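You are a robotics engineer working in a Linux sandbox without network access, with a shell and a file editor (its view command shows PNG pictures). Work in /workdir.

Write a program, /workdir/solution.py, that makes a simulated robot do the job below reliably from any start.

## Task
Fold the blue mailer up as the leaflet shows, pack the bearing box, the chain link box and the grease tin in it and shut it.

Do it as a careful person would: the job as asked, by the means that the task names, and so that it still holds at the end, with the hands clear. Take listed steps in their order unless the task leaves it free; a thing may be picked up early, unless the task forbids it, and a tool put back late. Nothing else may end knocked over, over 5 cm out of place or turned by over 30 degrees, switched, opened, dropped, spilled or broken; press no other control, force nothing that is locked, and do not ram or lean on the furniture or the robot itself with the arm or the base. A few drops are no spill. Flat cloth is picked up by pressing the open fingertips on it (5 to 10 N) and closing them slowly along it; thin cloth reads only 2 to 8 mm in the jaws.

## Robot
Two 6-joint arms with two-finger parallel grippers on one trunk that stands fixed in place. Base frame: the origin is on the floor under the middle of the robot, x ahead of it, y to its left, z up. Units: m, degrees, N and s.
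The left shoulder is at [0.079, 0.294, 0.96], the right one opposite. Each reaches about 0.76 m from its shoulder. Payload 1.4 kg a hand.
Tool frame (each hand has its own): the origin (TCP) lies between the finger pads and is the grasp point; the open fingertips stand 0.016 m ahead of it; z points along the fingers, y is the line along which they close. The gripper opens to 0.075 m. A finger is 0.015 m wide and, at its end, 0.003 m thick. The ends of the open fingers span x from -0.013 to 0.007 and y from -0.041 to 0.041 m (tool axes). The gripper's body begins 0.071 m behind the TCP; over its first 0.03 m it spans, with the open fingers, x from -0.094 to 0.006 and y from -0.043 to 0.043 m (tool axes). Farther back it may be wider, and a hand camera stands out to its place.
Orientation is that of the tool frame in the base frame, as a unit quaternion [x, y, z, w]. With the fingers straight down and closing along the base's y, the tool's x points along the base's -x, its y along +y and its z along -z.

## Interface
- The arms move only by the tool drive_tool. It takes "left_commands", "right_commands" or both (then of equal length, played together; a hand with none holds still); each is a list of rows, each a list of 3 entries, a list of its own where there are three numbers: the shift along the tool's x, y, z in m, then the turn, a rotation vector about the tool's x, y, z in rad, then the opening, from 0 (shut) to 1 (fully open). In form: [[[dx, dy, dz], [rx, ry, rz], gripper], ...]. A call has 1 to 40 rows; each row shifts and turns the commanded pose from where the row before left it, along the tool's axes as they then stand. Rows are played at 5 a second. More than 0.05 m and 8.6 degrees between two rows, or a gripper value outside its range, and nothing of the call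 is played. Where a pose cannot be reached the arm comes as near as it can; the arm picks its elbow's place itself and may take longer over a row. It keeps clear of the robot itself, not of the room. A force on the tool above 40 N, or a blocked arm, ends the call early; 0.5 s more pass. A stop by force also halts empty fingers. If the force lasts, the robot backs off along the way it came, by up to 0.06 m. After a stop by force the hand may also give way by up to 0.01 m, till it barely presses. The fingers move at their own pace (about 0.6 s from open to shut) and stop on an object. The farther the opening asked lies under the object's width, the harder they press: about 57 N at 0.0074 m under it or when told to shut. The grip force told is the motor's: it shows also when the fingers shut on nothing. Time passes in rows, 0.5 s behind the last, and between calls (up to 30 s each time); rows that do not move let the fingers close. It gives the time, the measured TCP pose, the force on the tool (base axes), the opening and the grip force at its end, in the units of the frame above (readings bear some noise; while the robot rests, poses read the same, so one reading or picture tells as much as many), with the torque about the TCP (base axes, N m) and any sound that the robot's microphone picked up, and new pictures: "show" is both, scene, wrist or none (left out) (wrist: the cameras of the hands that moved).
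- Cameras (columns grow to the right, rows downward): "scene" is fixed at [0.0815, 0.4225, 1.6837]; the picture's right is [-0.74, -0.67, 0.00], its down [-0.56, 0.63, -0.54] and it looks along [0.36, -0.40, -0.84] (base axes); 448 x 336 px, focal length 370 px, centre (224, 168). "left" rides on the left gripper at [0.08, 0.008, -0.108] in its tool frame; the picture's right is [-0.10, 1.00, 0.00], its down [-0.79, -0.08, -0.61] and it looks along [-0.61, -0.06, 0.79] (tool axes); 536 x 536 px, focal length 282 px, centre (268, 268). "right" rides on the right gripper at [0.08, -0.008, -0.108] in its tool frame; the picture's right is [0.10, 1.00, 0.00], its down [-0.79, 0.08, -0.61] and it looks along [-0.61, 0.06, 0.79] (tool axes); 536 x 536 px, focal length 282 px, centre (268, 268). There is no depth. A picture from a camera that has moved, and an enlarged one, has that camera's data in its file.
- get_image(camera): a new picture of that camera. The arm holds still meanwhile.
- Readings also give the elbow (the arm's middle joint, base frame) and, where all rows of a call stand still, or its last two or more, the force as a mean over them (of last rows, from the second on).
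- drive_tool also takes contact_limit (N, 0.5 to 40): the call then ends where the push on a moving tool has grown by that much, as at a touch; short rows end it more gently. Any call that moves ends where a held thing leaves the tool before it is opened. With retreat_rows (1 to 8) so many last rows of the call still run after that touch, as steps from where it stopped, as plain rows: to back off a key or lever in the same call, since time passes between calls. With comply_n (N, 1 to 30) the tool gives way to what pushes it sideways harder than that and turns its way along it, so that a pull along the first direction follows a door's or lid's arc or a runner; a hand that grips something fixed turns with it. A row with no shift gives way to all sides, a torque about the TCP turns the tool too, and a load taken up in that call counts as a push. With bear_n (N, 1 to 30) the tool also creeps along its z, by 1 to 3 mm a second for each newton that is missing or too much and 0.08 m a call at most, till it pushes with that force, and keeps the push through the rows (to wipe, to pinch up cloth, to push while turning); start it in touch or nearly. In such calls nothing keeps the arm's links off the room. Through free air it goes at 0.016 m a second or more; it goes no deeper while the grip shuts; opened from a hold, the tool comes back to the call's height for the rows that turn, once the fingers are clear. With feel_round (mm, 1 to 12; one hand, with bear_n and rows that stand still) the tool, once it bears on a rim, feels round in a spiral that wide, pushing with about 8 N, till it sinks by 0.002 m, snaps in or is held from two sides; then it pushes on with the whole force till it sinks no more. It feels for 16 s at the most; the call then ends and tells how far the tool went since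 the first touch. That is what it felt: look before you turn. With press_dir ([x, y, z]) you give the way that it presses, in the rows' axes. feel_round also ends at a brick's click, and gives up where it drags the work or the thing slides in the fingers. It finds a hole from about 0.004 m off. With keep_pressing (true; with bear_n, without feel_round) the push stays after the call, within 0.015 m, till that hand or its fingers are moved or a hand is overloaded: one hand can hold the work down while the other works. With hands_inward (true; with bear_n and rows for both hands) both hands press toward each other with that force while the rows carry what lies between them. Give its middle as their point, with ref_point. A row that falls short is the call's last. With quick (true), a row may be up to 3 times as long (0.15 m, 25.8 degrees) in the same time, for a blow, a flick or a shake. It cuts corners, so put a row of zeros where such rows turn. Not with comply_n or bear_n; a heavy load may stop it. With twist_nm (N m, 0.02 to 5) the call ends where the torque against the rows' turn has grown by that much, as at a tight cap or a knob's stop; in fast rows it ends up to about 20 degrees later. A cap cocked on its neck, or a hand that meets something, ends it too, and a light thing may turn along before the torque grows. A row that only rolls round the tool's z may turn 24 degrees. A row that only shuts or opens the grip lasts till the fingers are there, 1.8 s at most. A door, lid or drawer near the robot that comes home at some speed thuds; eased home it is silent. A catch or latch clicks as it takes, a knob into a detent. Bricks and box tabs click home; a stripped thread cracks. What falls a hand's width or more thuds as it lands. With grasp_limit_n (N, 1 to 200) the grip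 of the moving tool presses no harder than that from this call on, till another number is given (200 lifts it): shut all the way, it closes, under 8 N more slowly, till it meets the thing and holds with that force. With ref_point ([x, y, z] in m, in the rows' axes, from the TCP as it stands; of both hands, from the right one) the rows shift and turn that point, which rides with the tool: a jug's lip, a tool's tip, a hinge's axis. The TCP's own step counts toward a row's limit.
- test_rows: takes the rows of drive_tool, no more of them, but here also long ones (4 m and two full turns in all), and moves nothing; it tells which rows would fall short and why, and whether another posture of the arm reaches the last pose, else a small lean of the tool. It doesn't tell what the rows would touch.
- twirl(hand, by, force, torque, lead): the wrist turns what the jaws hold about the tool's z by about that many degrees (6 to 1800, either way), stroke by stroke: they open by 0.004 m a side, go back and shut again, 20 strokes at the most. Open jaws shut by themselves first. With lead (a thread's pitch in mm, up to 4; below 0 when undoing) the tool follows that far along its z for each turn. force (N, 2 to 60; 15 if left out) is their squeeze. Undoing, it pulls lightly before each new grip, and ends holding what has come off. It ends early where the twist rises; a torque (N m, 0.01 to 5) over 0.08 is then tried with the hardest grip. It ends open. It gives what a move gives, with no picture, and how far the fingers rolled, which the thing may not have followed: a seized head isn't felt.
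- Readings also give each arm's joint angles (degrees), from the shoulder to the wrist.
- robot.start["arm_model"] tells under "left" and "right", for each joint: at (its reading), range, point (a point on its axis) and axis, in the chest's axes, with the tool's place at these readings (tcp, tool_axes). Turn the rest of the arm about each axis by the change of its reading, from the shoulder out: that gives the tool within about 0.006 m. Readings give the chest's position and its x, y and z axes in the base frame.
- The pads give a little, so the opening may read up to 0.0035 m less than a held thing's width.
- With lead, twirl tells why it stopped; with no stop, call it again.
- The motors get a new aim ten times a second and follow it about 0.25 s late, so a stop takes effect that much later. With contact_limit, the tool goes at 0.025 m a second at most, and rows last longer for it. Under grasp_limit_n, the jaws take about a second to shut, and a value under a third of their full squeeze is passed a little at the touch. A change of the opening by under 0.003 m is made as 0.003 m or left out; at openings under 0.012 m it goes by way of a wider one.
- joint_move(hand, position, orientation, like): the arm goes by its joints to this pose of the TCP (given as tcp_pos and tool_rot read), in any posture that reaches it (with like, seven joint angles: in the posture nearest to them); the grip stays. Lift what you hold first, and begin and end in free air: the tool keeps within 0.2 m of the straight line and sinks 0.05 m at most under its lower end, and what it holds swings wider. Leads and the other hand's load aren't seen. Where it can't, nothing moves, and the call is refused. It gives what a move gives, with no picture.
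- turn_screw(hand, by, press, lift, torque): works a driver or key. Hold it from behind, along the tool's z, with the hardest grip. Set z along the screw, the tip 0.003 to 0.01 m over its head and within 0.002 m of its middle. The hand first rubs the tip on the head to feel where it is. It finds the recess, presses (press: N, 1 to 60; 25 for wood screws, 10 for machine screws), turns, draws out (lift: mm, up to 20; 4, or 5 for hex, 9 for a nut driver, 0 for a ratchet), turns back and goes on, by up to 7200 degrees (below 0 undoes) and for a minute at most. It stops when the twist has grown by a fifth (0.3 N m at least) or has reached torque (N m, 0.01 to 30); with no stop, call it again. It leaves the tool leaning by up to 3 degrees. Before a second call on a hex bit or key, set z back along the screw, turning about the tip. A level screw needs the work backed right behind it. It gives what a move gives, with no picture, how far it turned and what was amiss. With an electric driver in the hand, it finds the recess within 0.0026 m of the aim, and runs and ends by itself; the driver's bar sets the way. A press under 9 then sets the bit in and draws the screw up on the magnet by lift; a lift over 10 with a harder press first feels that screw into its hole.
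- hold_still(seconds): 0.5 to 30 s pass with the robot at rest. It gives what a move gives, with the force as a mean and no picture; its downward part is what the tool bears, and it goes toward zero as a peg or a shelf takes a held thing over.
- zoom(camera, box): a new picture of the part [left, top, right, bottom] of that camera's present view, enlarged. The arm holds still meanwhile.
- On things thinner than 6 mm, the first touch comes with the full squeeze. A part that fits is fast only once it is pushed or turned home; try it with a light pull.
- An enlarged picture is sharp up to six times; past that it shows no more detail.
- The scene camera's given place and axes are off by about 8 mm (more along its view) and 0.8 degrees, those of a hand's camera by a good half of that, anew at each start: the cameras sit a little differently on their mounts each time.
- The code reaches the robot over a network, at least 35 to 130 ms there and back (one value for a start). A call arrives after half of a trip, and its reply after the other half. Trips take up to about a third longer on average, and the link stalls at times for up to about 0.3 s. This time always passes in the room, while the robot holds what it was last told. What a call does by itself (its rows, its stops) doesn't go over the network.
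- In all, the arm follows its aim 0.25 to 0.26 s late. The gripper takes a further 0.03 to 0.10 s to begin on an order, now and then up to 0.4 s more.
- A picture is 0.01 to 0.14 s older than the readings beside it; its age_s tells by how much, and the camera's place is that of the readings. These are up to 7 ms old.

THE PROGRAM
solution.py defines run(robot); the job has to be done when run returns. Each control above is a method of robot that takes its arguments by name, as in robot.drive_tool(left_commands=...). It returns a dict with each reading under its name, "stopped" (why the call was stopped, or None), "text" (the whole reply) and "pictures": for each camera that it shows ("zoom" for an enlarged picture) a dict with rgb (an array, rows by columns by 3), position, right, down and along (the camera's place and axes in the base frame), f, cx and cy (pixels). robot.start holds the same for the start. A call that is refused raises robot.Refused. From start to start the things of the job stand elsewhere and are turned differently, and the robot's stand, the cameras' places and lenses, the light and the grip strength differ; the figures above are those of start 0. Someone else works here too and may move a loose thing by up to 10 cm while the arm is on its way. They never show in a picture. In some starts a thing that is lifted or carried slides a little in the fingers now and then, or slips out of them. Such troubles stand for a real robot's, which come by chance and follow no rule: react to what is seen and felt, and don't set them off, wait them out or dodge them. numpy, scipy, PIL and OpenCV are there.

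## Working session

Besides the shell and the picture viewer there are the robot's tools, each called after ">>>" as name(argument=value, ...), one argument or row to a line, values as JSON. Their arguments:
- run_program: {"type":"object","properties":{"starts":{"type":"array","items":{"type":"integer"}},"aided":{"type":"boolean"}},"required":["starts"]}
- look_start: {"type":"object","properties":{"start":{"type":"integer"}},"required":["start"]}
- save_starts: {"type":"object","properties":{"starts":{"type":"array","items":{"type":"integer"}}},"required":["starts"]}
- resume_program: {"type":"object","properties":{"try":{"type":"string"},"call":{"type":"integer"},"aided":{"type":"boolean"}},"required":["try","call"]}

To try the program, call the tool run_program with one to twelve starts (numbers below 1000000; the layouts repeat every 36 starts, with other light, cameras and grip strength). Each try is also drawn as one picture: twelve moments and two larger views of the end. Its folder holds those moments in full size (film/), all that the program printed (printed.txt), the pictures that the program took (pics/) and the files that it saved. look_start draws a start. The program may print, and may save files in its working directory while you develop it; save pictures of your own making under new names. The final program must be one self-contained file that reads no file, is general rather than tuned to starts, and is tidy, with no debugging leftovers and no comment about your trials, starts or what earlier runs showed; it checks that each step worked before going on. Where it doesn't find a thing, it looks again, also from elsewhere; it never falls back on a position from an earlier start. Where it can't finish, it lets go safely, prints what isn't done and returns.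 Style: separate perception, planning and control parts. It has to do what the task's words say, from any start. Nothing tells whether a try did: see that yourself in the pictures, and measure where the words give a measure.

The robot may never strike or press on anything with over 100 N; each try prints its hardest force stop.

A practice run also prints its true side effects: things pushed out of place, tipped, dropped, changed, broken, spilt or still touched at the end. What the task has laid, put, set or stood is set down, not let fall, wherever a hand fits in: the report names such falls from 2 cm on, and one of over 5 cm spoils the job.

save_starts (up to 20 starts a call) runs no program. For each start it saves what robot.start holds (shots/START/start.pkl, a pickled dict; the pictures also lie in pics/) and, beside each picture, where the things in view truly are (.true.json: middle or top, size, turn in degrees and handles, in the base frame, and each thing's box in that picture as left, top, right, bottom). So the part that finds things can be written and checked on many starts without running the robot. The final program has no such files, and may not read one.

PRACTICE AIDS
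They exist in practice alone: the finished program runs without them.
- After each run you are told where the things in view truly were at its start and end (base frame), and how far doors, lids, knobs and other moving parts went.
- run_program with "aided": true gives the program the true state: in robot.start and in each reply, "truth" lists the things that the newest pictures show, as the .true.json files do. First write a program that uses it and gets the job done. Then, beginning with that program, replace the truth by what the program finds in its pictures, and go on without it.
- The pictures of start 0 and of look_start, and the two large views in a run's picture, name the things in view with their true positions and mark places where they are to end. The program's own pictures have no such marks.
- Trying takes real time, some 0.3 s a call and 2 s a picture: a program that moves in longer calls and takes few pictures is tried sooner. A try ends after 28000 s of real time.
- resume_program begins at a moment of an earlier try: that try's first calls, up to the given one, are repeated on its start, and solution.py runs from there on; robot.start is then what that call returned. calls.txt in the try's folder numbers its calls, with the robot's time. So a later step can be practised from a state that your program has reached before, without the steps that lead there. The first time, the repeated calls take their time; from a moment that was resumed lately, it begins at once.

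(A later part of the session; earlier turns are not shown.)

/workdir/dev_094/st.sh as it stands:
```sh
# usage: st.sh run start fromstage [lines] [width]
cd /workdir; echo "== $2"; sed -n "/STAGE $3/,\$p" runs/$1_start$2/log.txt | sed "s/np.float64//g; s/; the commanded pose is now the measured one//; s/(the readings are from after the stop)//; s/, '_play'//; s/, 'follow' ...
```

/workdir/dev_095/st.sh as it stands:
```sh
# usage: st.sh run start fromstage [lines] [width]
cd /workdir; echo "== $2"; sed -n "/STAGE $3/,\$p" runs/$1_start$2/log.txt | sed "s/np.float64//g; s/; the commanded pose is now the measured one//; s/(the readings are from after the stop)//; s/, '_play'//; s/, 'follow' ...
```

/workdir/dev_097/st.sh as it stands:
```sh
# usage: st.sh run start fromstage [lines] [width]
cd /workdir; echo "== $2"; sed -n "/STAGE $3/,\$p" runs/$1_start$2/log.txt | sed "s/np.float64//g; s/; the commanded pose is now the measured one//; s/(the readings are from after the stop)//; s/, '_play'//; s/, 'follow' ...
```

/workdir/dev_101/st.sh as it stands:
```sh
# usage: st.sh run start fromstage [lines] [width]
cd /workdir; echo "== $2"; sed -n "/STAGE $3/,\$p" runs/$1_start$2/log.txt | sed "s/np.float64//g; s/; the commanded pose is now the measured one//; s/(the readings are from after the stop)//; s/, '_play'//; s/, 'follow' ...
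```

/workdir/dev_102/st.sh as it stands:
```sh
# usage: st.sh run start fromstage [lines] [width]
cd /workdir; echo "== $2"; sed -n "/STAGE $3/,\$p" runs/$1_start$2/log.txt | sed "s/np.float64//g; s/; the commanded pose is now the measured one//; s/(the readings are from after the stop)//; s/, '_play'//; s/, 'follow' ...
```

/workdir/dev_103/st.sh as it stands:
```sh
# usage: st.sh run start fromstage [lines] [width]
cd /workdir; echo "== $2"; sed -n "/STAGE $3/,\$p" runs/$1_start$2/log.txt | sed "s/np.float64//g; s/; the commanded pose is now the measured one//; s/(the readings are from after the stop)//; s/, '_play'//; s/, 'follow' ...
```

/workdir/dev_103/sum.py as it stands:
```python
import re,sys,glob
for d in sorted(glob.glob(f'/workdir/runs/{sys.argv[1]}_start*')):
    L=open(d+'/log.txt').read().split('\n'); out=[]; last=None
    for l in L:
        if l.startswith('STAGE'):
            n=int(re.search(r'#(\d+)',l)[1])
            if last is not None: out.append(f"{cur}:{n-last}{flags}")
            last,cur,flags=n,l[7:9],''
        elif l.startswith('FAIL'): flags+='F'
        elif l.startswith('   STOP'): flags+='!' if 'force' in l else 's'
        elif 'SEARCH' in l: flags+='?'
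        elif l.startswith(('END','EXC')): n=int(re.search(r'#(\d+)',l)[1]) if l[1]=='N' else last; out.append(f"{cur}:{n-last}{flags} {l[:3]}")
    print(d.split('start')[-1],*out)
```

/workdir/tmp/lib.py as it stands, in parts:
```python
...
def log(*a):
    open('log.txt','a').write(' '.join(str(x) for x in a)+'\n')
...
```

```bash
cd /workdir; python3 dev/sum.py 108 | cut -c1-200; sh dev/st.sh 108 144 s15 100 190 | grep -v "^plan . NONE" | uniq; cat dev/g_llid.py dev/e_ulid.py
```

```text
120 00:43 01:59 02:54 03:36 04:8 05:18 06:33 07:28 08:51 09:79 10:22 11:54 12:22 13:19 14:23 15:21 END
144 00:44 01:68 02:53 03:24 04:8 05:16 06:31 07:27 08:29 09:44 10:33 11:70 12:28 13:31 14:24 15:37 END
146 00:42 01:78 02:55 03:9 04:26 05:13 06:32 07:33 08:16 09:42 10:26 11:50 12:23 13:15 14:21 15:19 END
149 00:41 01:69 02:54 03:27 04:8 05:14 06:30 07:40 08:44 09:50 10:21 11:56 12:13 13:26 14:23 15:17 END
150 00:42 01:83? 02:53 03:9 04:26 05:14 06:28 07:32 08:63 09:45 10:22 11:71 12:24 13:17 14:22 15:19 END
152 00:41 01:65 02:54 03:26 04:10 05:15 06:28 07:31 08:30 09:121F 10:24 11:64 12:34 13:16 14:19 15:19 END
153 00:41 01:66 02:53 03:38 04:10 05:16 06:28 07:29 08:52 09:113 10:24 11:60 12:25 13:17 14:23 15:17 END
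155 00:41 01:88 02:53 03:26 04:8 05:14 06:27 07:32 08:28 09:39 10:20 11:50 12:24 13:35 14:22 15:20 END
157 00:43 01:83 02:54 03:10 04:8 05:15 06:30 07:29 08:53 09:77 10:24 11:60 12:22 13:15 14:21 15:33 END
158 00:43 01:71 02:54 03:26 04:8 05:14 06:26 07:41 08:63 09:79 10:21 11:50 12:22 13:33 14:21 15:18 END
159 00:42 01:80 02:53 03:27 04:8 05:14 06:30 07:25 08:63 09:37 10:24 11:64 12:22 13:16 14:23 15:20 END
162 00:44 01:79 02:70 03:29 04:9 05:16 06:28 07:30 08:69 09:37 10:33sF 11:54 12:22 13:16 14:25 15:27F END
== 144
STAGE s15 shut the lid #530 t1504
plan R tuck_in -0.01 40 -1 m27 
  see#533 [0.39  0.118] -22 s0.94/87 [floor]
      #535 lid=31 tuck=69
     > tuck_i work [28, 76] err [ 1 -2 -2] F [2 3 3] g42.8/0 | T 31 69 93 91 91
      #536 lid=51 tuck=92
     > tuck_i work [51, 95] err [-1  1 -1] F [0 4 2] g47.3/1 | T 51 92 93 91 91
      #537 lid=56 tuck=118
     > tuck_i work [53, 119] err [-1 -1 -5] F [-6 -2  3] g33.8/2 | T 56 118 93 91 91
      #538 lid=67 tuck=125
     > tuck_i insert [73, 110] err [ 9 -6  5] F [-5  1  9] g36.2/5 | T 67 125 93 91 91
      #539 lid=79 tuck=99
     > shut_s work [90, 90] err [6 3 6] F [-1 -1 13] g56.2/1 | T 79 99 93 91 91
     > shut_s leave [90, 90] err [ 0 -3 -6] F [-1 -1 -2] g56.0/0 | T 79 99 93 91 91
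  see#542 [0.391 0.117] -22 s0.86/390 lid=91(79) tuck=90(99) [lid, tuck]
  see#542 [0.391 0.116] -22 s0.66/367 lid=-10(79) tuck=56(99) [lid, tuck]
  see#542 [0.392 0.117] -22 s0.91/361 lid=78 tuck=94(99) 
  see#542 [0.392 0.117] -22 s0.79/456 lid=84(79) tuck=107(99) wingL=-15(93) 
  see#542 [0.392 0.117] -22 s0.85/407 lid=78 tuck=106(99) wingR=-15(91) 
  see#544 [0.392 0.117] -22 s0.86/454 lid=85(79) tuck=90(99) 
  see#544 [0.391 0.117] -22 s0.64/475 lid=19(79) tuck=52(99) [lid, tuck]
  see#544 [0.392 0.117] -22 s0.87/493 lid=78 tuck=94(99) 
  see#544 [0.392 0.117] -22 s0.80/561 lid=78 tuck=106(99) wingL=-14(93) 
  see#544 [0.392 0.117] -22 s0.79/570 lid=78 tuck=106(99) wingR=-15(91) [tuck]
  see#544 [0.392 0.117] -22 s0.79/569 lid=78 tuck=106(99) wingR=-15(91) [tuck]
plan R shut -0.01 40 -1 m40 
  see#547 [0.392 0.117] -22 s0.89/159 tuck=96(99) 
     > shut_s work [89, 90] err [6 2 7] F [-2  0 14] g56.2/0 | T 79 98 93 91 91
     > shut_s leave [89, 90] err [ 0 -2 -3] F [ 0  0 -2] g56.0/0 | T 79 99 93 91 91
  see#552 [0.392 0.116] -22 s0.88/450 lid=88(79) tuck=90(99) [tuck]
  see#552 [0.392 0.115] -22 s0.88/435 lid=88(79) tuck=96(99) [tuck]
  see#554 [0.393 0.119] -22 s0.93/526 lid=80 tuck=96(99) 
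  see#554 [0.393 0.119] -22 s0.93/543 lid=79 tuck=102(99) 
  see#554 [0.393 0.119] -22 s0.94/487 lid=80 tuck=93(99) 
plan R shut -0.01 40 -1 m40 
  see#557 [0.391 0.117] -21 s0.93/153 tuck=102(99) [floor]
     > shut_s work [89, 90] err [3 2 7] F [-1  0 14] g56.2/1 | T 80 98 93 91 91
     > shut_s leave [89, 90] err [-1 -1 -3] F [-1  0 -2] g56.0/0 | T 79 98 93 91 91
  see#562 [0.392 0.117] -22 s0.87/444 lid=90(79) tuck=90(98) [tuck]
  see#562 [0.392 0.117] -22 s0.91/409 lid=79 tuck=103(98) 
  see#564 [0.393 0.118] -22 s0.86/548 lid=90(79) tuck=90(99) [tuck]
  see#564 [0.393 0.118] -22 s0.88/583 lid=86(79) tuck=103(99) 
  see#564 [0.393 0.118] -22 s0.87/542 lid=90(79) tuck=90(99) [tuck]
END #567 t1654

    # ---- the lid ----

    def bend_wing(self, side):
        """Pushed back by its wing, the right arm swerves toward the crease; so it has to allow for the lid's give."""
        wing, hand, give = sided("wing", side), HANDS[side < 0], 0.01 * (side < 0)
        for count in until(self.past(wing, 83), 5, f"the {wing} would not bend"):
            radius = 0.037 if count % 2 and self.mailer.angles[wing] < 65 else 0.041
            groups = [partial(steered_designs, partial(push_stroke, wing, side * along, radius, 168, 0.028, early, give=give))
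                      for early in (0.004, 0.008) for along in (-0.012, 0.005)]
            stroke = self.set_up(LID_PLACE, hand, groups, partial(front_clasps, -side, force=12))
            self.perform(hand, stroke, {"lid": 6, wing: 22})

    def set_up_lid(self, designs):
        return self.set_up(TUCK_PLACE, "right", [designs], steady_holds)

    def bend_tuck(self):
        for _ in until(self.past("tuck", 42), 4, "the tuck flap would not bend"):
            self.perform("right", self.set_up_lid(tuck_bend_designs()), {"lid": 10, "tuck": 12})

    def tuck_in(self):
        watch = {"lid": 12, "tuck": 12}
        stroke = self.begin("right", self.set_up_lid(lid_designs(tuck_in_stroke)), watch)
        self.play("right", stroke)
        self.rivals += [self.mailer.bent(bends) for bends in (
            {"lid": 54, "tuck": 60}, *({"lid": 76, "tuck": 100, wing: -15} for wing in WINGS))]
        self.play("right", shut_stroke(*stroke.design.args, self.mailer), "work", "leave")
        self.observe(watch, mover="right")

    def shut_lid(self):
        for _ in until(lambda: self.mailer.opening() < 4, 5, "the lid would not stay shut"):
            if min(self.mailer.angles[wing] for wing in WINGS) < 45:
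                raise JobFailed("a wing of the lid has stayed outside")
            if self.mailer.opening() < 22 and self.mailer.angles["tuck"] > 80:
                self.perform("right", self.set_up_lid(lid_designs(shut_stroke)), {"lid": 8, "tuck": 5})
            else:
                self.tuck_in()


def run(robot):
    job = Job(robot)
    try:
        job.work()
        for hand in HANDS:
            job.park(hand)
    except JobFailed as trouble:
        print(f"Stopped: {trouble}.")
        for name, _ in job.left_to_do:
            print("Not done:", name)
        with suppress(JobFailed):
            job.free_hands()


LID_PLACE, TUCK_PLACE = bench_place(0.398, 0.11, 0), bench_place(0.385, 0.12, -21)
TUCK_CREASE = PANELS["tuck"].hinge[0]
WINGS = sided("wing", 1), sided("wing", -1)


def through(points, pace):
    """Pairs of angles along straight lines through these points."""
    return [np.array(a) + k * np.subtract(b, a) for a, b in zip(points, points[1:])
            for k in np.linspace(0, 1, 2 + int(np.abs(np.subtract(b, a)).max() / pace))[1:]]


def tuck_bend_stroke(along, slant, flip, top, back, mailer):
    """Pinches the tuck flap from above and turns it over, while the lid leans back by so much."""
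    now, lid = mailer.angles["tuck"], mailer.angles["lid"]
    grip = at(tool_axes(turn(EZ, -slant) @ -EX, flip * EY), [TUCK_CREASE + 0.024, along, -CARD / 2])

    def held(angle, **more):
        bends = {"tuck": angle, "lid": lid - back * np.clip((angle - 60) / (top - 60), 0, 1)}
        return Step(mailer.bent(bends).panels["tuck"] @ grip, bends=bends, **more)

    start, last = held(now), held(rest_angle(top))
    out = Pose(-(0.016 + 0.033 / np.cos(np.radians(slant))) * EZ)
    return Stroke(
        handled=("tuck",),
        approach=[Step(start.pose @ out @ Pose(-0.01 * EZ), gap=0.03), Step(start.pose @ out)],
        grasp=[start] + [Step(start.pose, gap=0.0)] * 6,
        work=[held(angle) for angle in np.linspace(now, top, 12)[1:]] + [held(top)],
        back=[held(angle) for angle in np.linspace(top, last.bends["tuck"], 6)[1:]],
        release=[Step(last.pose, gap=0.03)] * 3,
        leave=[Step(last.pose @ out, bends=last.bends)])


def tuck_bend_designs():
    return [partial(tuck_bend_stroke, along, slant, flip, top, back)
            for top, back in ((120, 22), (112, 28)) for slant in (36, 44, 28)
            for along in (0.0, -0.02, 0.02) for flip in (-1, 1)]


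def astride_lid(mailer, opening, angle, lean, tilt, flip):
    """The bends for this opening and angle of the tuck flap, and for jaws astride the crease
    between the two: their orientation, their lower corner, and the way from the near finger to the far one."""
    R, corner = pusher(mailer.pose.R[:, 0], lean, tilt, flip)
    bends = {"lid": 180 - mailer.angles["back"] - opening, "tuck": angle}
    return bends, R, corner * [1, 0, 1], R[:, 1] * np.sign(corner[1])


def tuck_in_stroke(along, lean, flip, mailer):
    """The near fingertip, on the tuck flap, lowers the lid and pushes the flap in over the
    front wall; the far one, on the lid, then sends it down behind that wall."""
    def step(opening, angle, radius, tilt, down=0.0, behind=0.0, **more):
        bends, R, corner, across = astride_lid(mailer, opening, angle, lean, tilt, flip)
        shape = mailer.bent(bends)
        lid, point = shape.panels["lid"], shape.panels["tuck"] @ [TUCK_CREASE + radius, along, -CARD - behind]
        depth = (point - lid @ [TUCK_CREASE, along, -CARD]) @ lid.R[:, 2]
        gap = np.clip(depth / max(-across @ lid.R[:, 2], 0.1), 0.02, 0.068)
        levers = [np.cross(axis, point - hinge) for hinge, axis in map(shape.crease, bends)]
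        force = np.linalg.pinv(levers) @ [spring_moment(name, bends[name], mailer.angles[name]) for name in bends]
        return Step(at(R, point + across * gap / 2, corner), gap=gap, bends=bends,
                    force=force * (behind == 0) - down * EZ, **more)

    now, opening = mailer.angles["tuck"], mailer.opening()
    bent, start = max(now + 14, 76), step(opening, now, 0.038, 0, behind=0.012)
    lowered, over, inside = (42, bent, 0.038, 0, 0), (37, 119, 0.03, 26, 0), (17, 110, 0.022, 28, 3)
    return Stroke(
        handled=("lid", "tuck"),
        approach=[Step(start.pose.shifted(0.015 * EZ), gap=start.gap), start],
        work=[step(opening, now, 0.038, 0)]
        + [step(*angles, 0.038, 0) for angles in through([(opening, now), (max(opening - 8, 42), bent), (42, bent)], 8)]
        + [step(*state, speed=0.02) for state in through([lowered, (39, 100, 0.034, 14, 0), over], 6)],
        insert=[step(*state, speed=0.02) for state in through([over, inside], 5)])


def shut_stroke(along, lean, flip, mailer):
    """The far fingertip presses the lid home, while the near one goes down outside the front wall."""
    def step(opening, tilt, force, behind=0.0, **more):
        bends, R, corner, across = astride_lid(mailer, opening, 90 + opening / 2, lean, tilt, flip)
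        lid = mailer.bent(bends).panels["lid"]
        return Step(at(R, lid @ [0.202, along, -CARD - behind] - across * 0.028, corner),
                    gap=0.056, bends=bends, force=force * lid.R[:, 2], **more)

    opening = np.clip(mailer.opening(), 0, 20)
    return Stroke(
        handled=("lid", "tuck"),
        approach=[step(opening, 20, 0, 0.04), step(opening, 20, 0, 0.01)],
        work=[step(opening, 20, 3, speed=0.02)] + [step(opening * k, 14, 4, speed=0.02) for k in (0.65, 0.3, 0)]
        + [step(0, 14, force) for force in (7, 10, 13, 14, 14)],
        leave=[step(0, 14, force, behind) for force, behind in ((7, 0), (0, 0), (0, 0.01), (0, 0.1))])


def lid_designs(stroke):
    return [partial(stroke, along, lean, flip) for along in (-0.01, -0.03, 0.01) for lean in (40, 32, 46) for flip in (-1, 1)]


def steady_stroke(side, along, lean, tilt, flip, mailer, force, push):
    """The shut fingertips press on the top of a side wall, outside the lid's way."""
    wall = Swing(mailer, sided("outer", side), side * along)
    R, corner = pusher(-wall.out, lean, tilt, flip)
    top = at(R, wall.point(90, 0.0635, 0.0025), corner * [1, 0, 1])
    return Stroke(
        handled=side_panels(side),
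        approach=[Step(top @ Pose(-0.04 * EZ), gap=0.0), Step(top.shifted(0.008 * EZ))],
        press=[Step(top, speed=0.015)] + [Step(top, force=-force * k * EZ) for k in (0.25, 0.5, 0.75, 1)],
        brace=[Step(top, force=bracing(push, -force))])


def steady_holds(push):
    return [[partial(steady_stroke, 1, along, lean, tilt, flip, force=16, push=push)
             for along in (0.0, 0.015, -0.015) for tilt in (26, 32) for lean in (0, 12, 24) for flip in (-1, 1)]]
```

View /workdir/runs/108_start144/film.png

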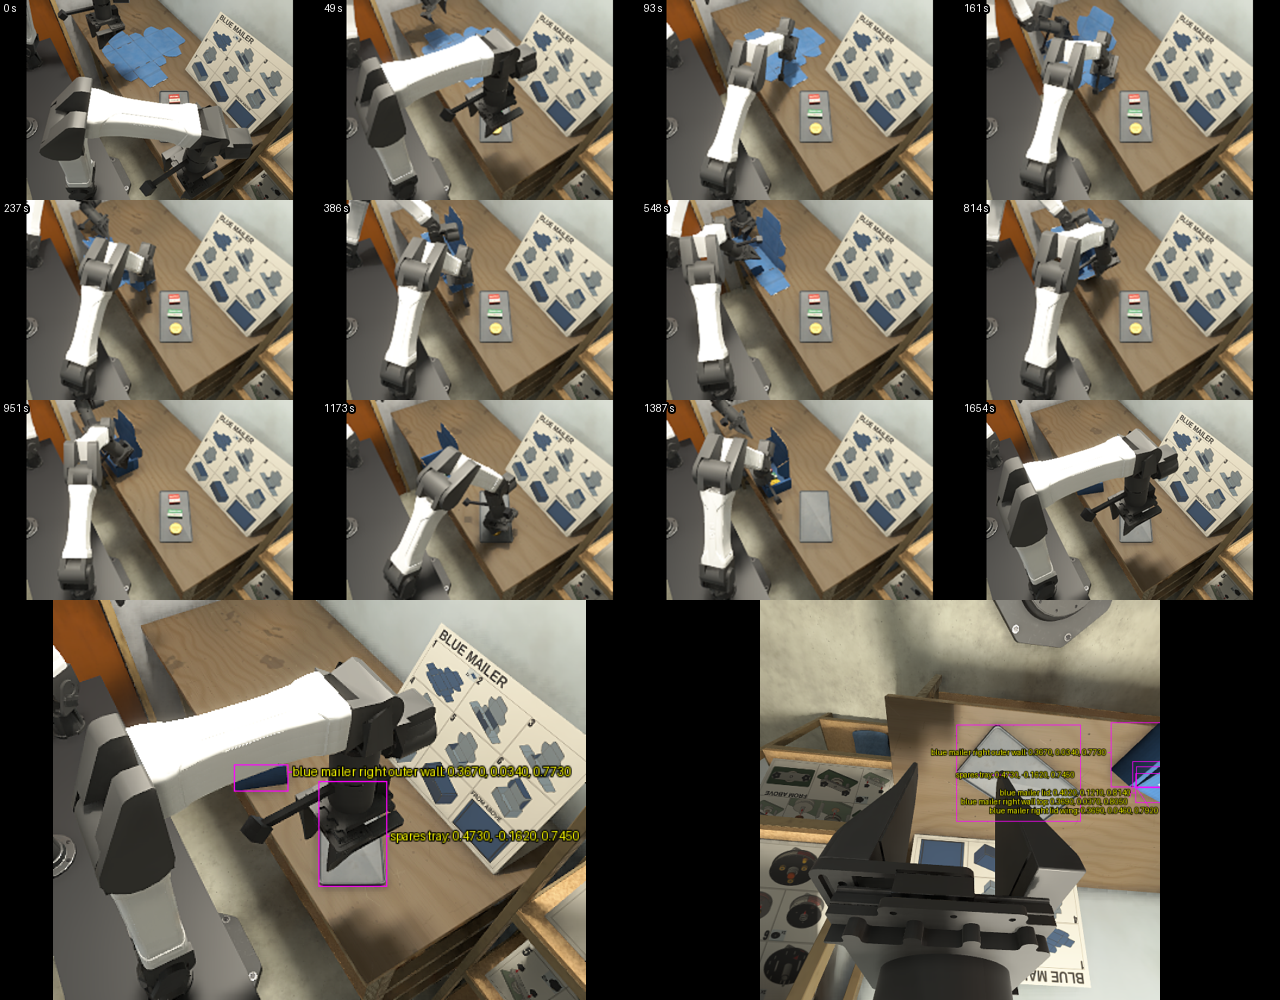

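```bash
cd /workdir; awk '/STAGE s11/{f=1} /STAGE s15/{f=0} f' runs/108_start144/log.txt | grep -E "STAGE|box=|tin=|M=|spare#|slide|pack" | cut -c1-200; cat dev/b_spares.py dev/e_tpack.py
```

```text
STAGE s11 pack the spares #377 t1017
slide [0.37 0.12] 0 clasp outer_right 0.01 34 -1 m18
      #379 M=[0.376, 0.132, 0.742] 1 t0
  spare#384 ch [ 0.457 -0.167] d[-16.  -5.] -2
  spare#384 be [ 0.496 -0.101] d[-15.  -2.] -0
  spare#384 gr [ 0.42  -0.228] d[-16.  -4.] 0
  spare#386 ch [ 0.459 -0.167] d[-14.  -5.] -1
  spare#386 be [ 0.498 -0.104] d[-13.  -5.] 0
  spare#386 gr [ 0.422 -0.228] d[-14.  -4.] 0
plan R pack chain link box 0 31 0 0 m23 
  spare#389 ch [ 0.46  -0.167] d[-13.  -5.] -1
      #391 chain link box=[0.471, -0.164, 0.849]
      #392 chain link box=[0.378, 0.127, 0.847]
      #395 chain link box=[0.373, 0.133, 0.76]
      #396 chain link box=[0.374, 0.134, 0.752]
  spare#401 ch -
  spare#401 be [ 0.498 -0.103] d[-13.  -4.] -1
  spare#401 gr -
plan R pack bearing box 0 22 6 83 m9 
  spare#404 be [ 0.5   -0.105] d[-11.  -6.] -1
      #406 bearing box=[0.509, -0.099, 0.847]
      #407 bearing box=[0.371, 0.176, 0.841]
      #412 bearing box=[0.378, 0.177, 0.767]
      #413 bearing box=[0.379, 0.186, 0.758] chain link box=[0.373, 0.143, 0.762]
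      #414 chain link box=[0.372, 0.132, 0.751]
  spare#416 ch -
  spare#416 be -
  spare#416 gr [ 0.422 -0.227] d[-14.  -3.] 0
plan R pack grease tin 30 22 6 83 m2 
plan R pack grease tin 0 22 6 83 m2 
plan R pack grease tin 60 22 6 83 m3 
slide [0.37 0.15] 0 clasp outer_right 0.01 26 -1 m18
      #421 M=[0.378, 0.144, 0.741] 1 t0 bearing box=[0.382, 0.2, 0.751] chain link box=[0.376, 0.144, 0.751]
slide [0.37 0.15] 0 clasp outer_right 0.01 26 -1 m20
      #424 M=[0.38, 0.15, 0.741] 1 t0
      #427 chain link box=[0.379, 0.152, 0.751]
  spare#429 ch -
  spare#429 be -
  spare#429 gr [ 0.421 -0.227] d[-15.  -3.] 0
plan R pack grease tin 300 22 6 83 m5 
  spare#432 gr [ 0.422 -0.228] d[-14.  -4.] 0
      #434 grease tin=[0.435, -0.226, 0.848]
      #435 grease tin=[0.38, 0.1, 0.848]
      #439 grease tin=[0.384, 0.104, 0.76]
      #440 grease tin=[0.384, 0.105, 0.752]
  spare#446 ch [0.371 0.151] d[-7. -1.] -1
  spare#446 be [0.377 0.207] d[-8. -1.] -0
  spare#446 gr [0.378 0.104] d[-5.  0.] 0
STAGE s12 bend the lid's right wing #447 t1207
slide [0.398 0.11 ] 0 clasp outer_right 0.01 42 -1 m22
      #453 M=[0.398, 0.121, 0.741] 2 t0 bearing box=[0.401, 0.178, 0.751] chain link box=[0.396, 0.121, 0.751] grease tin=[0.402, 0.074, 0.752]
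slide [0.398 0.11 ] 0 clasp outer_right 0.01 26 -1 m21
      #456 M=[0.404, 0.114, 0.742] 1 t0
      #459 bearing box=[0.408, 0.169, 0.751]
      #460 chain link box=[0.402, 0.112, 0.751] grease tin=[0.407, 0.065, 0.752]
STAGE s13 bend the lid's left wing #475 t1298
      #496 M=[0.406, 0.109, 0.742] -1 t0
STAGE s14 bend the tuck flap #506 t1414
slide [0.392 0.12 ] -21 clasp front -0.035 15 -1 m32
      #508 M=[0.4, 0.122, 0.742] -21 t0 bearing box=[0.424, 0.173, 0.752] chain link box=[0.398, 0.123, 0.752] grease tin=[0.385, 0.077, 0.752]
class Spare:
    """A thing to pack. Its frame has the origin under its middle; a box has a white label on part of its top."""

    def __init__(self, name, colour, size, slot, label=None):
        self.name, self.colour, self.size, self.slot = name, colour, np.array(size) * MM, np.r_[slot, 0] * MM
        self.faces = label is not None
        half = self.size / 2
        outline = ([(x * half[0], y * half[1]) for x, y in ((1, 1), (-1, 1), (-1, -1), (1, -1))] if self.faces else
                   [(turn(EZ, angle) @ EX * half[0])[:2] for angle in range(0, 360, 15)])
        self.corners = np.array([(x, y, z) for x, y in outline for z in (0, self.size[2])])
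        self.label = np.array([(x, min(y, (label or 0) * MM), self.size[2]) for x, y in outline])
        grid = np.mgrid[-1:1:9j, -1:1:9j].reshape(2, -1).T
        self.cloud = np.array([np.r_[p * (half[:2] - CARD / 2), z] for p in grid for z in (0.006, self.size[2] - CARD / 2)
                               if self.faces or p @ p < 1.1])

    def width(self, quarter):
        """Its width between fingers that are turned by this angle from closing along its y."""
        return self.size[int(quarter % 180 == 0)]


SPARE_LEVEL = BENCH + CARD
SPARES = [Spare("chain link box", "green", (60, 36, 17), (0, 0), -1),
          Spare("bearing box", "red", (46, 44, 17), (2, 48), -1),
          Spare("grease tin", "yellow", (46, 46, 18), (2, -47))]




PACK_PLACES = [bench_place(*place) for place in ((0.37, 0.12, 0), (0.37, 0.15, 0), (0.345, 0.15, 0), (0.39, 0.13, 15),
                                                 (0.33, 0.17, -10), (0.35, 0.17, 20), (0.35, 0.185, 0))]
LOOKOUTS = [(0.41, -0.22), (0.36, -0.1), (0.4, -0.34), (0.5, -0.2), (0.3, -0.25), (0.3, 0.05)]


def overhead_posture(model, hand, target, space):
    """A posture from which the hand's camera looks steeply down at the target, or None."""
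    for slant, lean, swing, height in product((20, 30), (0, 15, 28), (0, -30, 30, -60, 60), (0.29, 0.25, 0.33)):
        R = leaning(hand, target, lean, swing)
        sight = turn(EZ, heading(target - SHOULDERS[hand]) + swing) @ turn(EY, -slant) @ -EZ
        q = find_posture(model, at(R, target - height * sight, model.mount.p))
        if q is not None and joint_margin(model, q) > 5:
            if space.clearance(arm_spheres(model, q, FULL_GAP)) > 0.02:
                return q
    return None


def pack_stroke(spare, pose, quarter, lean, cant, yaw, mailer):
    """Takes a spare by two of its sides, and sets it down in its slot in the mailer.

    quarter: how the hand is turned on the spare; yaw: how it is turned in the mailer."""
    grip = at(turn(EZ, quarter) @ turn(EX, -cant) @ turn(EY, -lean) @ DOWN, [0, 0, 0.0135], np.array([-0.002, 0, 0.008]))
    width = spare.width(quarter)
    taken, laid = pose @ grip, mailer.pose @ Pose(spare.slot, turn(EZ, yaw - quarter)) @ grip
    wide, loose = min(width + 0.022, FULL_GAP), width + 0.007

    def over_slot(height):
        """Higher up, the hand leans a little more, so as to stay within reach."""
        return Step(laid.shifted(height * EZ) @ Pose(R=turn(EY, -120 * max(0.0, height - 0.035))))

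    stroke = Stroke(
        approach=[Step(taken.shifted(0.07 * EZ), gap=wide), Step(taken.shifted(0.028 * EZ))],
        grasp=[Step(taken, speed=0.025)] + [Step(taken, gap=width - 0.01)] * 14,
        lift=[Step(taken.shifted(0.01 * EZ), speed=0.02), Step(taken.shifted(0.1 * EZ))],
        carry=[over_slot(0.1)],
        lower=[over_slot(height) for height in (0.07, 0.035, 0.01)],
        lay=[Step(laid, speed=0.012), Step(laid, force=-1.5 * EZ)],
        leave=[Step(laid, gap=loose)] * 6 + [over_slot(0.035), over_slot(0.09)])
    if np.linalg.norm(pose.p - mailer.pose.p) > HALF_WIDTH:
        for step in stroke.parts["approach"] + stroke.parts["grasp"] + stroke.parts["lift"]:
            step.berth = 0.018
    stroke.grips, stroke.width, stroke.load = dict.fromkeys(stroke.parts, 10), width, grip.inverse() @ spare.cloud[::5]
    return stroke


def pack_designs(spare, pose):
    """The middle spare is set down first, so only there have the fingers room on both its sides."""
    quarters = (0, 180, 90, 270) if spare.faces else range(0, 360, 30)
    ways = [(quarter, 6, 83) for quarter in quarters] if spare.slot[1] else [(0, 0, 0), (180, 0, 0)]
    leans = {-1: (17, 22, 12), 0: (31, 27, 23), 1: (22, 19, 25, 28)}[np.sign(spare.slot[1])]
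    return [partial(pack_stroke, spare, pose, quarter, lean, cant, yaw) for lean in leans for quarter, cant, yaw in ways]
```

```bash
cd /workdir; cat > tmp/sp.py <<'E'
import re,glob,sys,numpy as np
for f in sorted(sum([glob.glob(f'runs/{r}_start*/log.txt') for r in sys.argv[1:]],[])):
    t=open(f).read()
    if 'STAGE s15' not in t: continue
    def state(t):
        M=re.findall(r'M=\[(.*?)\] (-?\d+)',t)[-1]; p=np.array(eval(M[0]))[:2]; a=np.radians(float(M[1])); R=np.array([[np.cos(a),np.sin(a)],[-np.sin(a),np.cos(a)]])
        return ' '.join('%3.0f,%3.0f'%tuple(1e3*R@(np.array(eval(re.findall(n+r'=(\[.*?\])',t)[-1]))[:2]-p)) for n in ('link box','bearing box','tin'))
    s11=t.split('STAGE s12')[0]
    see=re.findall(r'see#\d+ \[\s*(\S+)\s+(\S+?)\s*\] (-?\d+)',s11)[-1]; p=np.array(see[:2],float); a=np.radians(float(see[2])); R=np.array([[np.cos(a),np.sin(a)],[-np.sin(a),np.cos(a)]])
    sp=' '.join('%3.0f,%3.0f'%tuple(1e3*R@(np.array(re.findall(r'spare#\d+ '+n+r' \[\s*(\S+)\s+(\S+?)\s*\]',s11)[-1],float)-p)) for n in ('ch','be','gr'))
    sh=re.findall(r'shut_s work .*?err \[(.*?)\].*?T (\d+) (\d+) (\d+) (\d+)',t)
    print(f[5:-8].ljust(13),'true',state(s11),'| seen',sp,'| end',state(t),'|',[(s[0].split()[2],s[1]) for s in sh])
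E
python3 tmp/sp.py 097 101 107 108; sh dev/st.sh 108 144 s00 30 220
```

```text
097_start73   true  -0, -3  -0, 43   1,-49 | seen   4, -4   3, 43   3,-50 | end   0, -3   0, 43   3,-49 | [('-7', '91')]
097_start75   true  -0, -5   1, 42  -2,-53 | seen   3, -2   1, 44  10,-45 | end   6, -2  -4, 45   0,-51 | [('-8', '91')]
097_start76   true   1, -4   1, 43  -1,-48 | seen   3, -5   4, 43   3,-47 | end  -2, -4  -4, 44   1,-47 | [('-6', '91')]
097_start77   true  -2, -3   3, 47   0,-49 | seen   1, -3   4, 47   4,-49 | end  -2, -3   2, 47   4,-50 | [('-6', '91')]
097_start79   true   5, -3   3, 41   1,-49 | seen   2, -4   4, 40   4,-49 | end   0, -3  -2, 40   2,-49 | [('-7', '91')]
097_start80   true  -4, -6   2, 45   0,-52 | seen  -2, -6   2, 46   3,-51 | end  -4, -6  -9, 43   1,-52 | [('-7', '92')]
097_start81   true  -1, -3  -2, 42  -1,-48 | seen   1, -2   2, 46  10,-45 | end  -1, -3  -8, 46   1,-48 | [('-7', '91')]
097_start82   true   2, -2   4, 51   1,-47 | seen   2, -3   5, 48   3,-48 | end   1, -3  -1, 50   0,-48 | [('-7', '91')]
097_start83   true   2, -2   3, 44   2,-49 | seen   5, -2   3, 44   5,-51 | end   2, -2  -3, 42   3,-49 | [('-8', '91')]
097_start84   true   2, -5   3, 44   2,-52 | seen   4, -3   3, 45   6,-51 | end   0, -4  -1, 46   4,-51 | [('-6', '91')]
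097_start86   true   2, -3   4, 45   2,-45 | seen   1, -3   4, 45   3,-44 | end  -1, -4   2, 46   1,-46 | [('-6', '91')]
101_start101  true  -4, -3   0, 45  -1,-51 | seen  -3, -4   2, 43   4,-53 | end  -3, -0  -8, 45   5,-49 | [('-4', '89')]
101_start90   true   1,  1   3, 45  -1,-46 | seen  -6,  1  -2, 45  -3,-46 | end   2, -0   4, 45   3,-50 | [('-7', '91')]
101_start91   true  -1,  0   3, 46   3,-44 | seen   1,  0   5, 46   6,-49 | end   2,  2   1, 46   7,-48 | [('-7', '91')]
101_start93   true  -3, -2   1, 45   1,-51 | seen  -1, -1   3, 46   3,-50 | end  -3, -2  -6, 42   2,-52 | [('-8', '91')]
101_start94   true  -1, -2   2, 42   2,-51 | seen   1, -2   5, 44   5,-50 | end  -1, -3   4, 45   5,-49 | [('-8', '91')]
101_start95   true  -4,  0   2, 45   0,-52 | seen  -1,  3   3, 48   4,-49 | end  -5,  2  -2, 47   0,-50 | [('-8', '91')]
101_start96   true  -2,  1   2, 44   1,-49 | seen   0,  0   3, 44   4,-48 | end  -3,  1  -3, 45   5,-47 | [('-7', '91')]
101_start97   true  -6, -2   1, 44   2,-47 | seen  -4, -2   2, 44   4,-48 | end  -3, -6   0, 44   4,-49 | [('-7', '91')]
101_start98   true  -1,  1   0, 45   2,-49 | seen  -1,  1   2, 47   3,-50 | end  -3,  1  -0, 48   4,-49 | [('-6', '91')]
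101_start99   true  -3,  1   7, 46   0,-51 | seen  -1,  2   5, 47   4,-50 | end  -5,  2  -1, 48   1,-50 | [('-8', '91')]
107_start101  true  -2, -3   2, 45   0,-50 | seen   1, -3   3, 45   4,-51 | end  -0, -2   4, 45   5,-51 | [('-6', '92')]
107_start109  true  -2,  0   2, 47   0,-47 | seen  -1,  0   1, 47   3,-48 | end  -1, -0  -3, 44   1,-47 | [('-8', '91')]
107_start111  true  -2,  0   2, 46   0,-52 | seen   1, -0   3, 46   4,-52 | end  -1, -0   3, 46   1,-53 | [('-7', '91')]
107_start112  true  -6, -1   4, 42  -1,-51 | seen  -3,  0   6, 43   4,-51 | end  -8,  1  -3, 43  -3,-50 | [('-7', '91')]
107_start115  true  -3, -2   4, 42   3,-50 | seen  -4,  1   2, 45   5,-51 | end  -4,  2   4, 46   4,-50 | [('-8', '91')]
107_start118  true  -1,  0   3, 44   1,-51 | seen   0,  0   2, 44   5,-50 | end  -4,  1  -4, 45   1,-51 | [('-7', '92')]
107_start124  true  -3,  0   2, 43   2,-49 | seen  -1, -1   2, 44   5,-50 | end   6, -4  -0, 45   4,-50 | [('-7', '91')]
107_start131  true  -3, -2   2, 44   0,-50 | seen  -1, -1   3, 44   4,-49 | end   5, -5   2, 45   1,-49 | [('-7', '91')]
107_start134  true  -5, -1   5, 46   1,-51 | seen  -2,  2   5, 47   6,-49 | end   1, -2   4, 46   2,-50 | [('-7', '91')]
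107_start88   true  -1, -3   3, 47   3,-46 | seen   0, -3   3, 48   4,-45 | end   6, -3   0, 50   1,-44 | [('-8', '91')]
107_start89   true  -3,  1   6, 45   4,-48 | seen  -4,  1   5, 45   2,-48 | end  -4, -0   3, 46   2,-57 | [('-8', '91')]
108_start120  true  -1, -2   1, 46   1,-51 | seen  -1,  0   1, 46   4,-49 | end  -2, -2  -0, 46   2,-51 | [('-7', '91')]
108_start144  true  -1,  2   3, 50   3,-45 | seen  -1,  0   5, 56   6,-47 | end  -2,  0   4, 56   2,-47 | [('6', '79'), ('7', '79'), ('7', '80')]
108_start146  true  -4, -2   1, 45  -1,-53 | seen  -3, -2   0, 46   4,-52 | end  -8, -8   2, 45   1,-53 | [('-7', '91')]
108_start149  true  -4, -3   5, 43   1,-50 | seen  -4, -2   4, 45   3,-50 | end  -4, -3   1, 41   2,-50 | [('-7', '91')]
108_start150  true  -2, -1   5, 46   2,-49 | seen  -2,  0   4, 45   4,-50 | end  -2, -1   4, 46   2,-50 | [('-7', '91')]
108_start152  true  -3,  1   2, 50   0,-47 | seen  -2,  2   3, 50   5,-47 | end  -2, -2  -4, 45   2,-52 | [('-8', '91')]
108_start153  true  -2,  0   3, 47   1,-47 | seen  -3,  0   3, 46   3,-47 | end  -1, -0  -2, 43   4,-48 | [('-7', '91')]
108_start155  true  -1, -2   1, 47   0,-50 | seen   1, -1   3, 47   2,-50 | end   7, -4  -1, 49   1,-50 | [('-8', '91')]
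108_start157  true  -4, -1   2, 47  -1,-48 | seen  -3, -2   2, 46   3,-51 | end  -4, -7   1, 47   2,-50 | [('-1', '85'), ('-7', '92')]
108_start158  true  -2,  0   3, 44   1,-53 | seen   1, -0   5, 45   5,-53 | end   1, -1   0, 46   2,-52 | [('-6', '92')]
108_start159  true  -4,  1   1, 45   2,-50 | seen  -2,  2   3, 45   4,-51 | end  -2,  2   1, 44   2,-51 | [('-8', '92')]
108_start162  true  -0, -1   2, 46   1,-47 | seen   1, -1   2, 47   2,-46 | end   4, -4  -2, 46   2,-47 | [('-6', '91')]
== 144
STAGE s00 find the blank #0 t0
      #1 M=[0.488, 0.246, 0.741] 5 t0
   resync 7 right [-0.7  0.5 -2.1  1.3 -0.1 -0.1] 
  misfits [0.6, 1.1, 0.4, 0.8, 1.7, 0.9, 0.3, 0.8, 0.8, 0.9, 0.6, 0.6, 0.4, 0.5, 0.7, 0.8, 2.1] tips [right, left] [0.48  0.242] 4
STAGE s01 raise the back wall #44 t88
plan L lift ear_back_left ear_back_left -0.005 0.052 0 111 (40, 6)..[75 0] 0 -1 m17 
plan R press right [ 0.016 -0.185 0  ] (28, 0, 0) m29 
drag [0.392 0.25 ] 14 press right [ 0.02 -0.125 0  ] (40, 0, 0) m18 press left [0.02 0.125 0  ] (0, 0, 0) m27
  see#48 [0.48  0.242] 4 s0.96/385 
      #51 M=[0.405, 0.252, 0.741] 13 t0
  see#53 [0.396 0.25 ] 12 s0.96/275 [floor]
  see#56 [0.394 0.25 ] 13 s0.97/276 [floor]
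      #58 M=[0.401, 0.252, 0.742] 13 t0
plan L lift ear_back_left ear_back_left -0.005 0.052 0 111 (40, 6)..[75 0] 0 -1 m17 
plan R press right [ 0.016 -0.185 0  ] (28, 0, 0) m29 
  see#60 [0.394 0.249] 12 s0.95/200 
  see#65 [0.393 0.249] 12 s0.78/141 
      #68 ebL=104
      #69 ebL=52
  see#71 [0.393 0.248] 13 s0.95/333 ebL=52 
  see#71 [0.393 0.248] 13 s0.95/332 ebL=52 
plan L NONE carry_stroke 
plan L NONE carry_stroke 
plan L carry back 0 -1 (0, 50)..[55 80] m19 
  see#74 [0.393 0.249] 13 s0.90/184 
      #77 back=54 ebL=80
      #78 back=23
      #79 ebL=65
      #80 back=21 ebL=52
  see#82 [0.395 0.249] 13 s0.91/304 back=21 ebL=52 ebR=0 
```

```bash
cd /workdir; ls dev; wc -l dev/[a-w]_*.py; cat dev/g_kpack.py
```

```text
a_base.py
b_model.py
b_spares.py
c_arm.py
d_see.py
d_spares.py
e_plan.py
e_strokes.py
e_tpack.py
e_ulid.py
f_ctl.py
g_job.py
g_kpack.py
g_llid.py
lib.sh
mk.sh
mont.py
old
show.sh
st.sh
sum.py
x_dev.py
z1.py
z2.py
z3.py
z4.py
z5.py
z6.py
z7.py
z8.py
   122 dev/a_base.py
   190 dev/b_model.py
    26 dev/b_spares.py
   152 dev/c_arm.py
   436 dev/d_see.py
    82 dev/d_spares.py
   272 dev/e_plan.py
   565 dev/e_strokes.py
    53 dev/e_tpack.py
   112 dev/e_ulid.py
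   233 dev/f_ctl.py
   494 dev/g_job.py
   122 dev/g_kpack.py
    51 dev/g_llid.py
  2910 total

    # ---- packing ----

    def look_down(self, x, y):
        """Looks at a place on the bench from above, and notes the spares that show."""
        hand = "left" if y > 0.07 else "right"
        self.park(other(hand))
        posture = overhead_posture(self.arms[hand].model, hand, np.array([x, y, SPARE_LEVEL]), self.space(hand))
        if posture is None:
            return {}
        self.go(hand, posture, FULL_GAP)
        view = self.body.look(hand)
        seen = {spare: pose for spare in SPARES if (pose := find_spare(view, spare))}
        self.spares |= seen
        self.tray = {spare: pose.p for spare, pose in seen.items()} | self.tray
        return seen

    def search(self, spare):
        """Whether the spare is found, where it last was or anywhere else."""
        last = [self.spares[spare].p[:2]] if spare in self.spares else []
        return any(spare in self.look_down(*place) for place in [*last, *LOOKOUTS, self.mailer.pose.p[:2]])

    def is_packed(self, spare):
        """Whether the spare lies in the mailer, clear of where the lid's flaps go."""
        corners = self.mailer.pose.inverse() @ self.spares[spare] @ spare.corners
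        return bool(np.all(np.abs(corners[:, :2] - [0.003, 0]) < [0.054, 0.082]))

    def holds(self, stroke):
        return abs(self.body.gap("right") - stroke.width + 0.001) < 0.005

    def plan_packing(self, spare):
        """A stroke that packs the spare; if the mailer must stand elsewhere for it, that is done instead."""
        packed = {thing: self.mailer.pose.inverse() @ pose for thing, pose in self.spares.items() if self.is_packed(thing)}
        designs, room = pack_designs(spare, self.spares[spare]), self.room(without=[spare, *packed])
        for least, place in product((2.5, 0.0), [self.mailer.pose, *(on_bench(place, room, 0.04) for place in PACK_PLACES)]):
            mailer = self.mailer.placed(place)
            space_at = spaces(mailer, room, self.arms["left"].spheres())
            stroke = choose_stroke(self.arms["right"].model, mailer, designs, space_at, 7)
            if stroke is not None and stroke.merit > least:
                if place is self.mailer.pose:
                    return stroke
                self.place(place)
                self.spares |= {thing: self.mailer.pose @ pose for thing, pose in packed.items()}
                self.let_go("right")
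                return None
        raise JobFailed(f"there is no room to take the {spare.name}")

    def pick(self, spare, stroke):
        """Takes the spare up and returns the stroke as it was done; None if the spare has moved."""
        self.go("right", stroke.postures[0], stroke.steps()[0].gap, rest=3)
        self.body.move("right", stroke.parts["approach"], rest=4)
        self.arms["right"].learn_lag()
        pose = find_spare(self.body.look("right"), spare)
        if pose is None or np.linalg.norm(pose.p - self.spares[spare].p) > 0.012:
            self.body.move("right", stroke.parts["lift"][1:])
            return None
        self.spares[spare] = Pose(pose.p, self.spares[spare].R)
        stroke = drawn_up(partial(pack_stroke, spare, self.spares[spare], *stroke.design.args[2:]), self.mailer)
        self.play("right", stroke, "grasp", "lift")
        return stroke

    def lay_in(self, stroke):
        """Carries what the right hand holds into the mailer; False if it is lost on the way."""
        arm = self.arms["right"]
        self.go("right", posture_for(arm.model, stroke.parts["carry"][0].pose), load=stroke.load)
        self.glance(HANDS, ("lid", "tuck"))
        if not self.holds(stroke):
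            return False
        stroke = stroke.design(self.mailer)
        self.play("right", stroke, "lower")
        arm.learn_lag()
        self.play("right", stroke, "lay", "leave")
        return True

    def put_back(self, stroke):
        """Sets what the right hand holds down where it was taken from."""
        above, taken = stroke.parts["lift"][-1].pose, stroke.parts["grasp"][0].pose
        self.body.withdraw("right", max(0, above.p[2] - self.arms["right"].pose().p[2]) * EZ, release=False)
        self.go("right", posture_for(self.arms["right"].model, above), load=stroke.load)
        self.body.move("right", [Step(taken.shifted(0.01 * EZ)), Step(taken, speed=0.012)]
                       + [Step(taken, gap=stroke.width + 0.01)] * 6 + [Step(above)])

    def pack(self, spare):
        for _ in range(7):
            if not self.search(spare):
                raise JobFailed(f"the {spare.name} is nowhere to be seen")
            if self.is_packed(spare):
                return
            self.park("left")
            stroke = self.plan_packing(spare)
            stroke = stroke and self.pick(spare, stroke)
            try:
                if stroke and self.holds(stroke) and self.lay_in(stroke):
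                    self.spares[spare] = self.mailer.pose @ Pose(spare.slot)
                    return
            except JobFailed:
                if self.holds(stroke) and self.arms["right"].gap < stroke.width:
                    self.put_back(stroke)
                raise
        raise JobFailed(f"the {spare.name} could not be packed")

    def pack_all(self):
        self.busy, place = ("right", {}), on_bench(PACK_PLACES[0], self.bench, 0.04)
        if not self.spares and not is_near(self.mailer.pose, place, 0.01, 3):
            self.place(place)
        self.let_go("right")
        for spare in SPARES:
            if spare not in self.spares:
                self.search(spare)
        for _ in range(3):
            for spare in SPARES:
                if spare not in self.spares or not self.is_packed(spare):
                    self.pack(spare)
            seen = self.look_down(*self.mailer.pose.p[:2])
            self.glance(["left"])
            for spare in set(SPARES) - set(seen):
                self.search(spare)
            if all(map(self.is_packed, SPARES)):
                self.spares = {}
                return
        raise JobFailed("the spares do not all lie in the mailer")
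```

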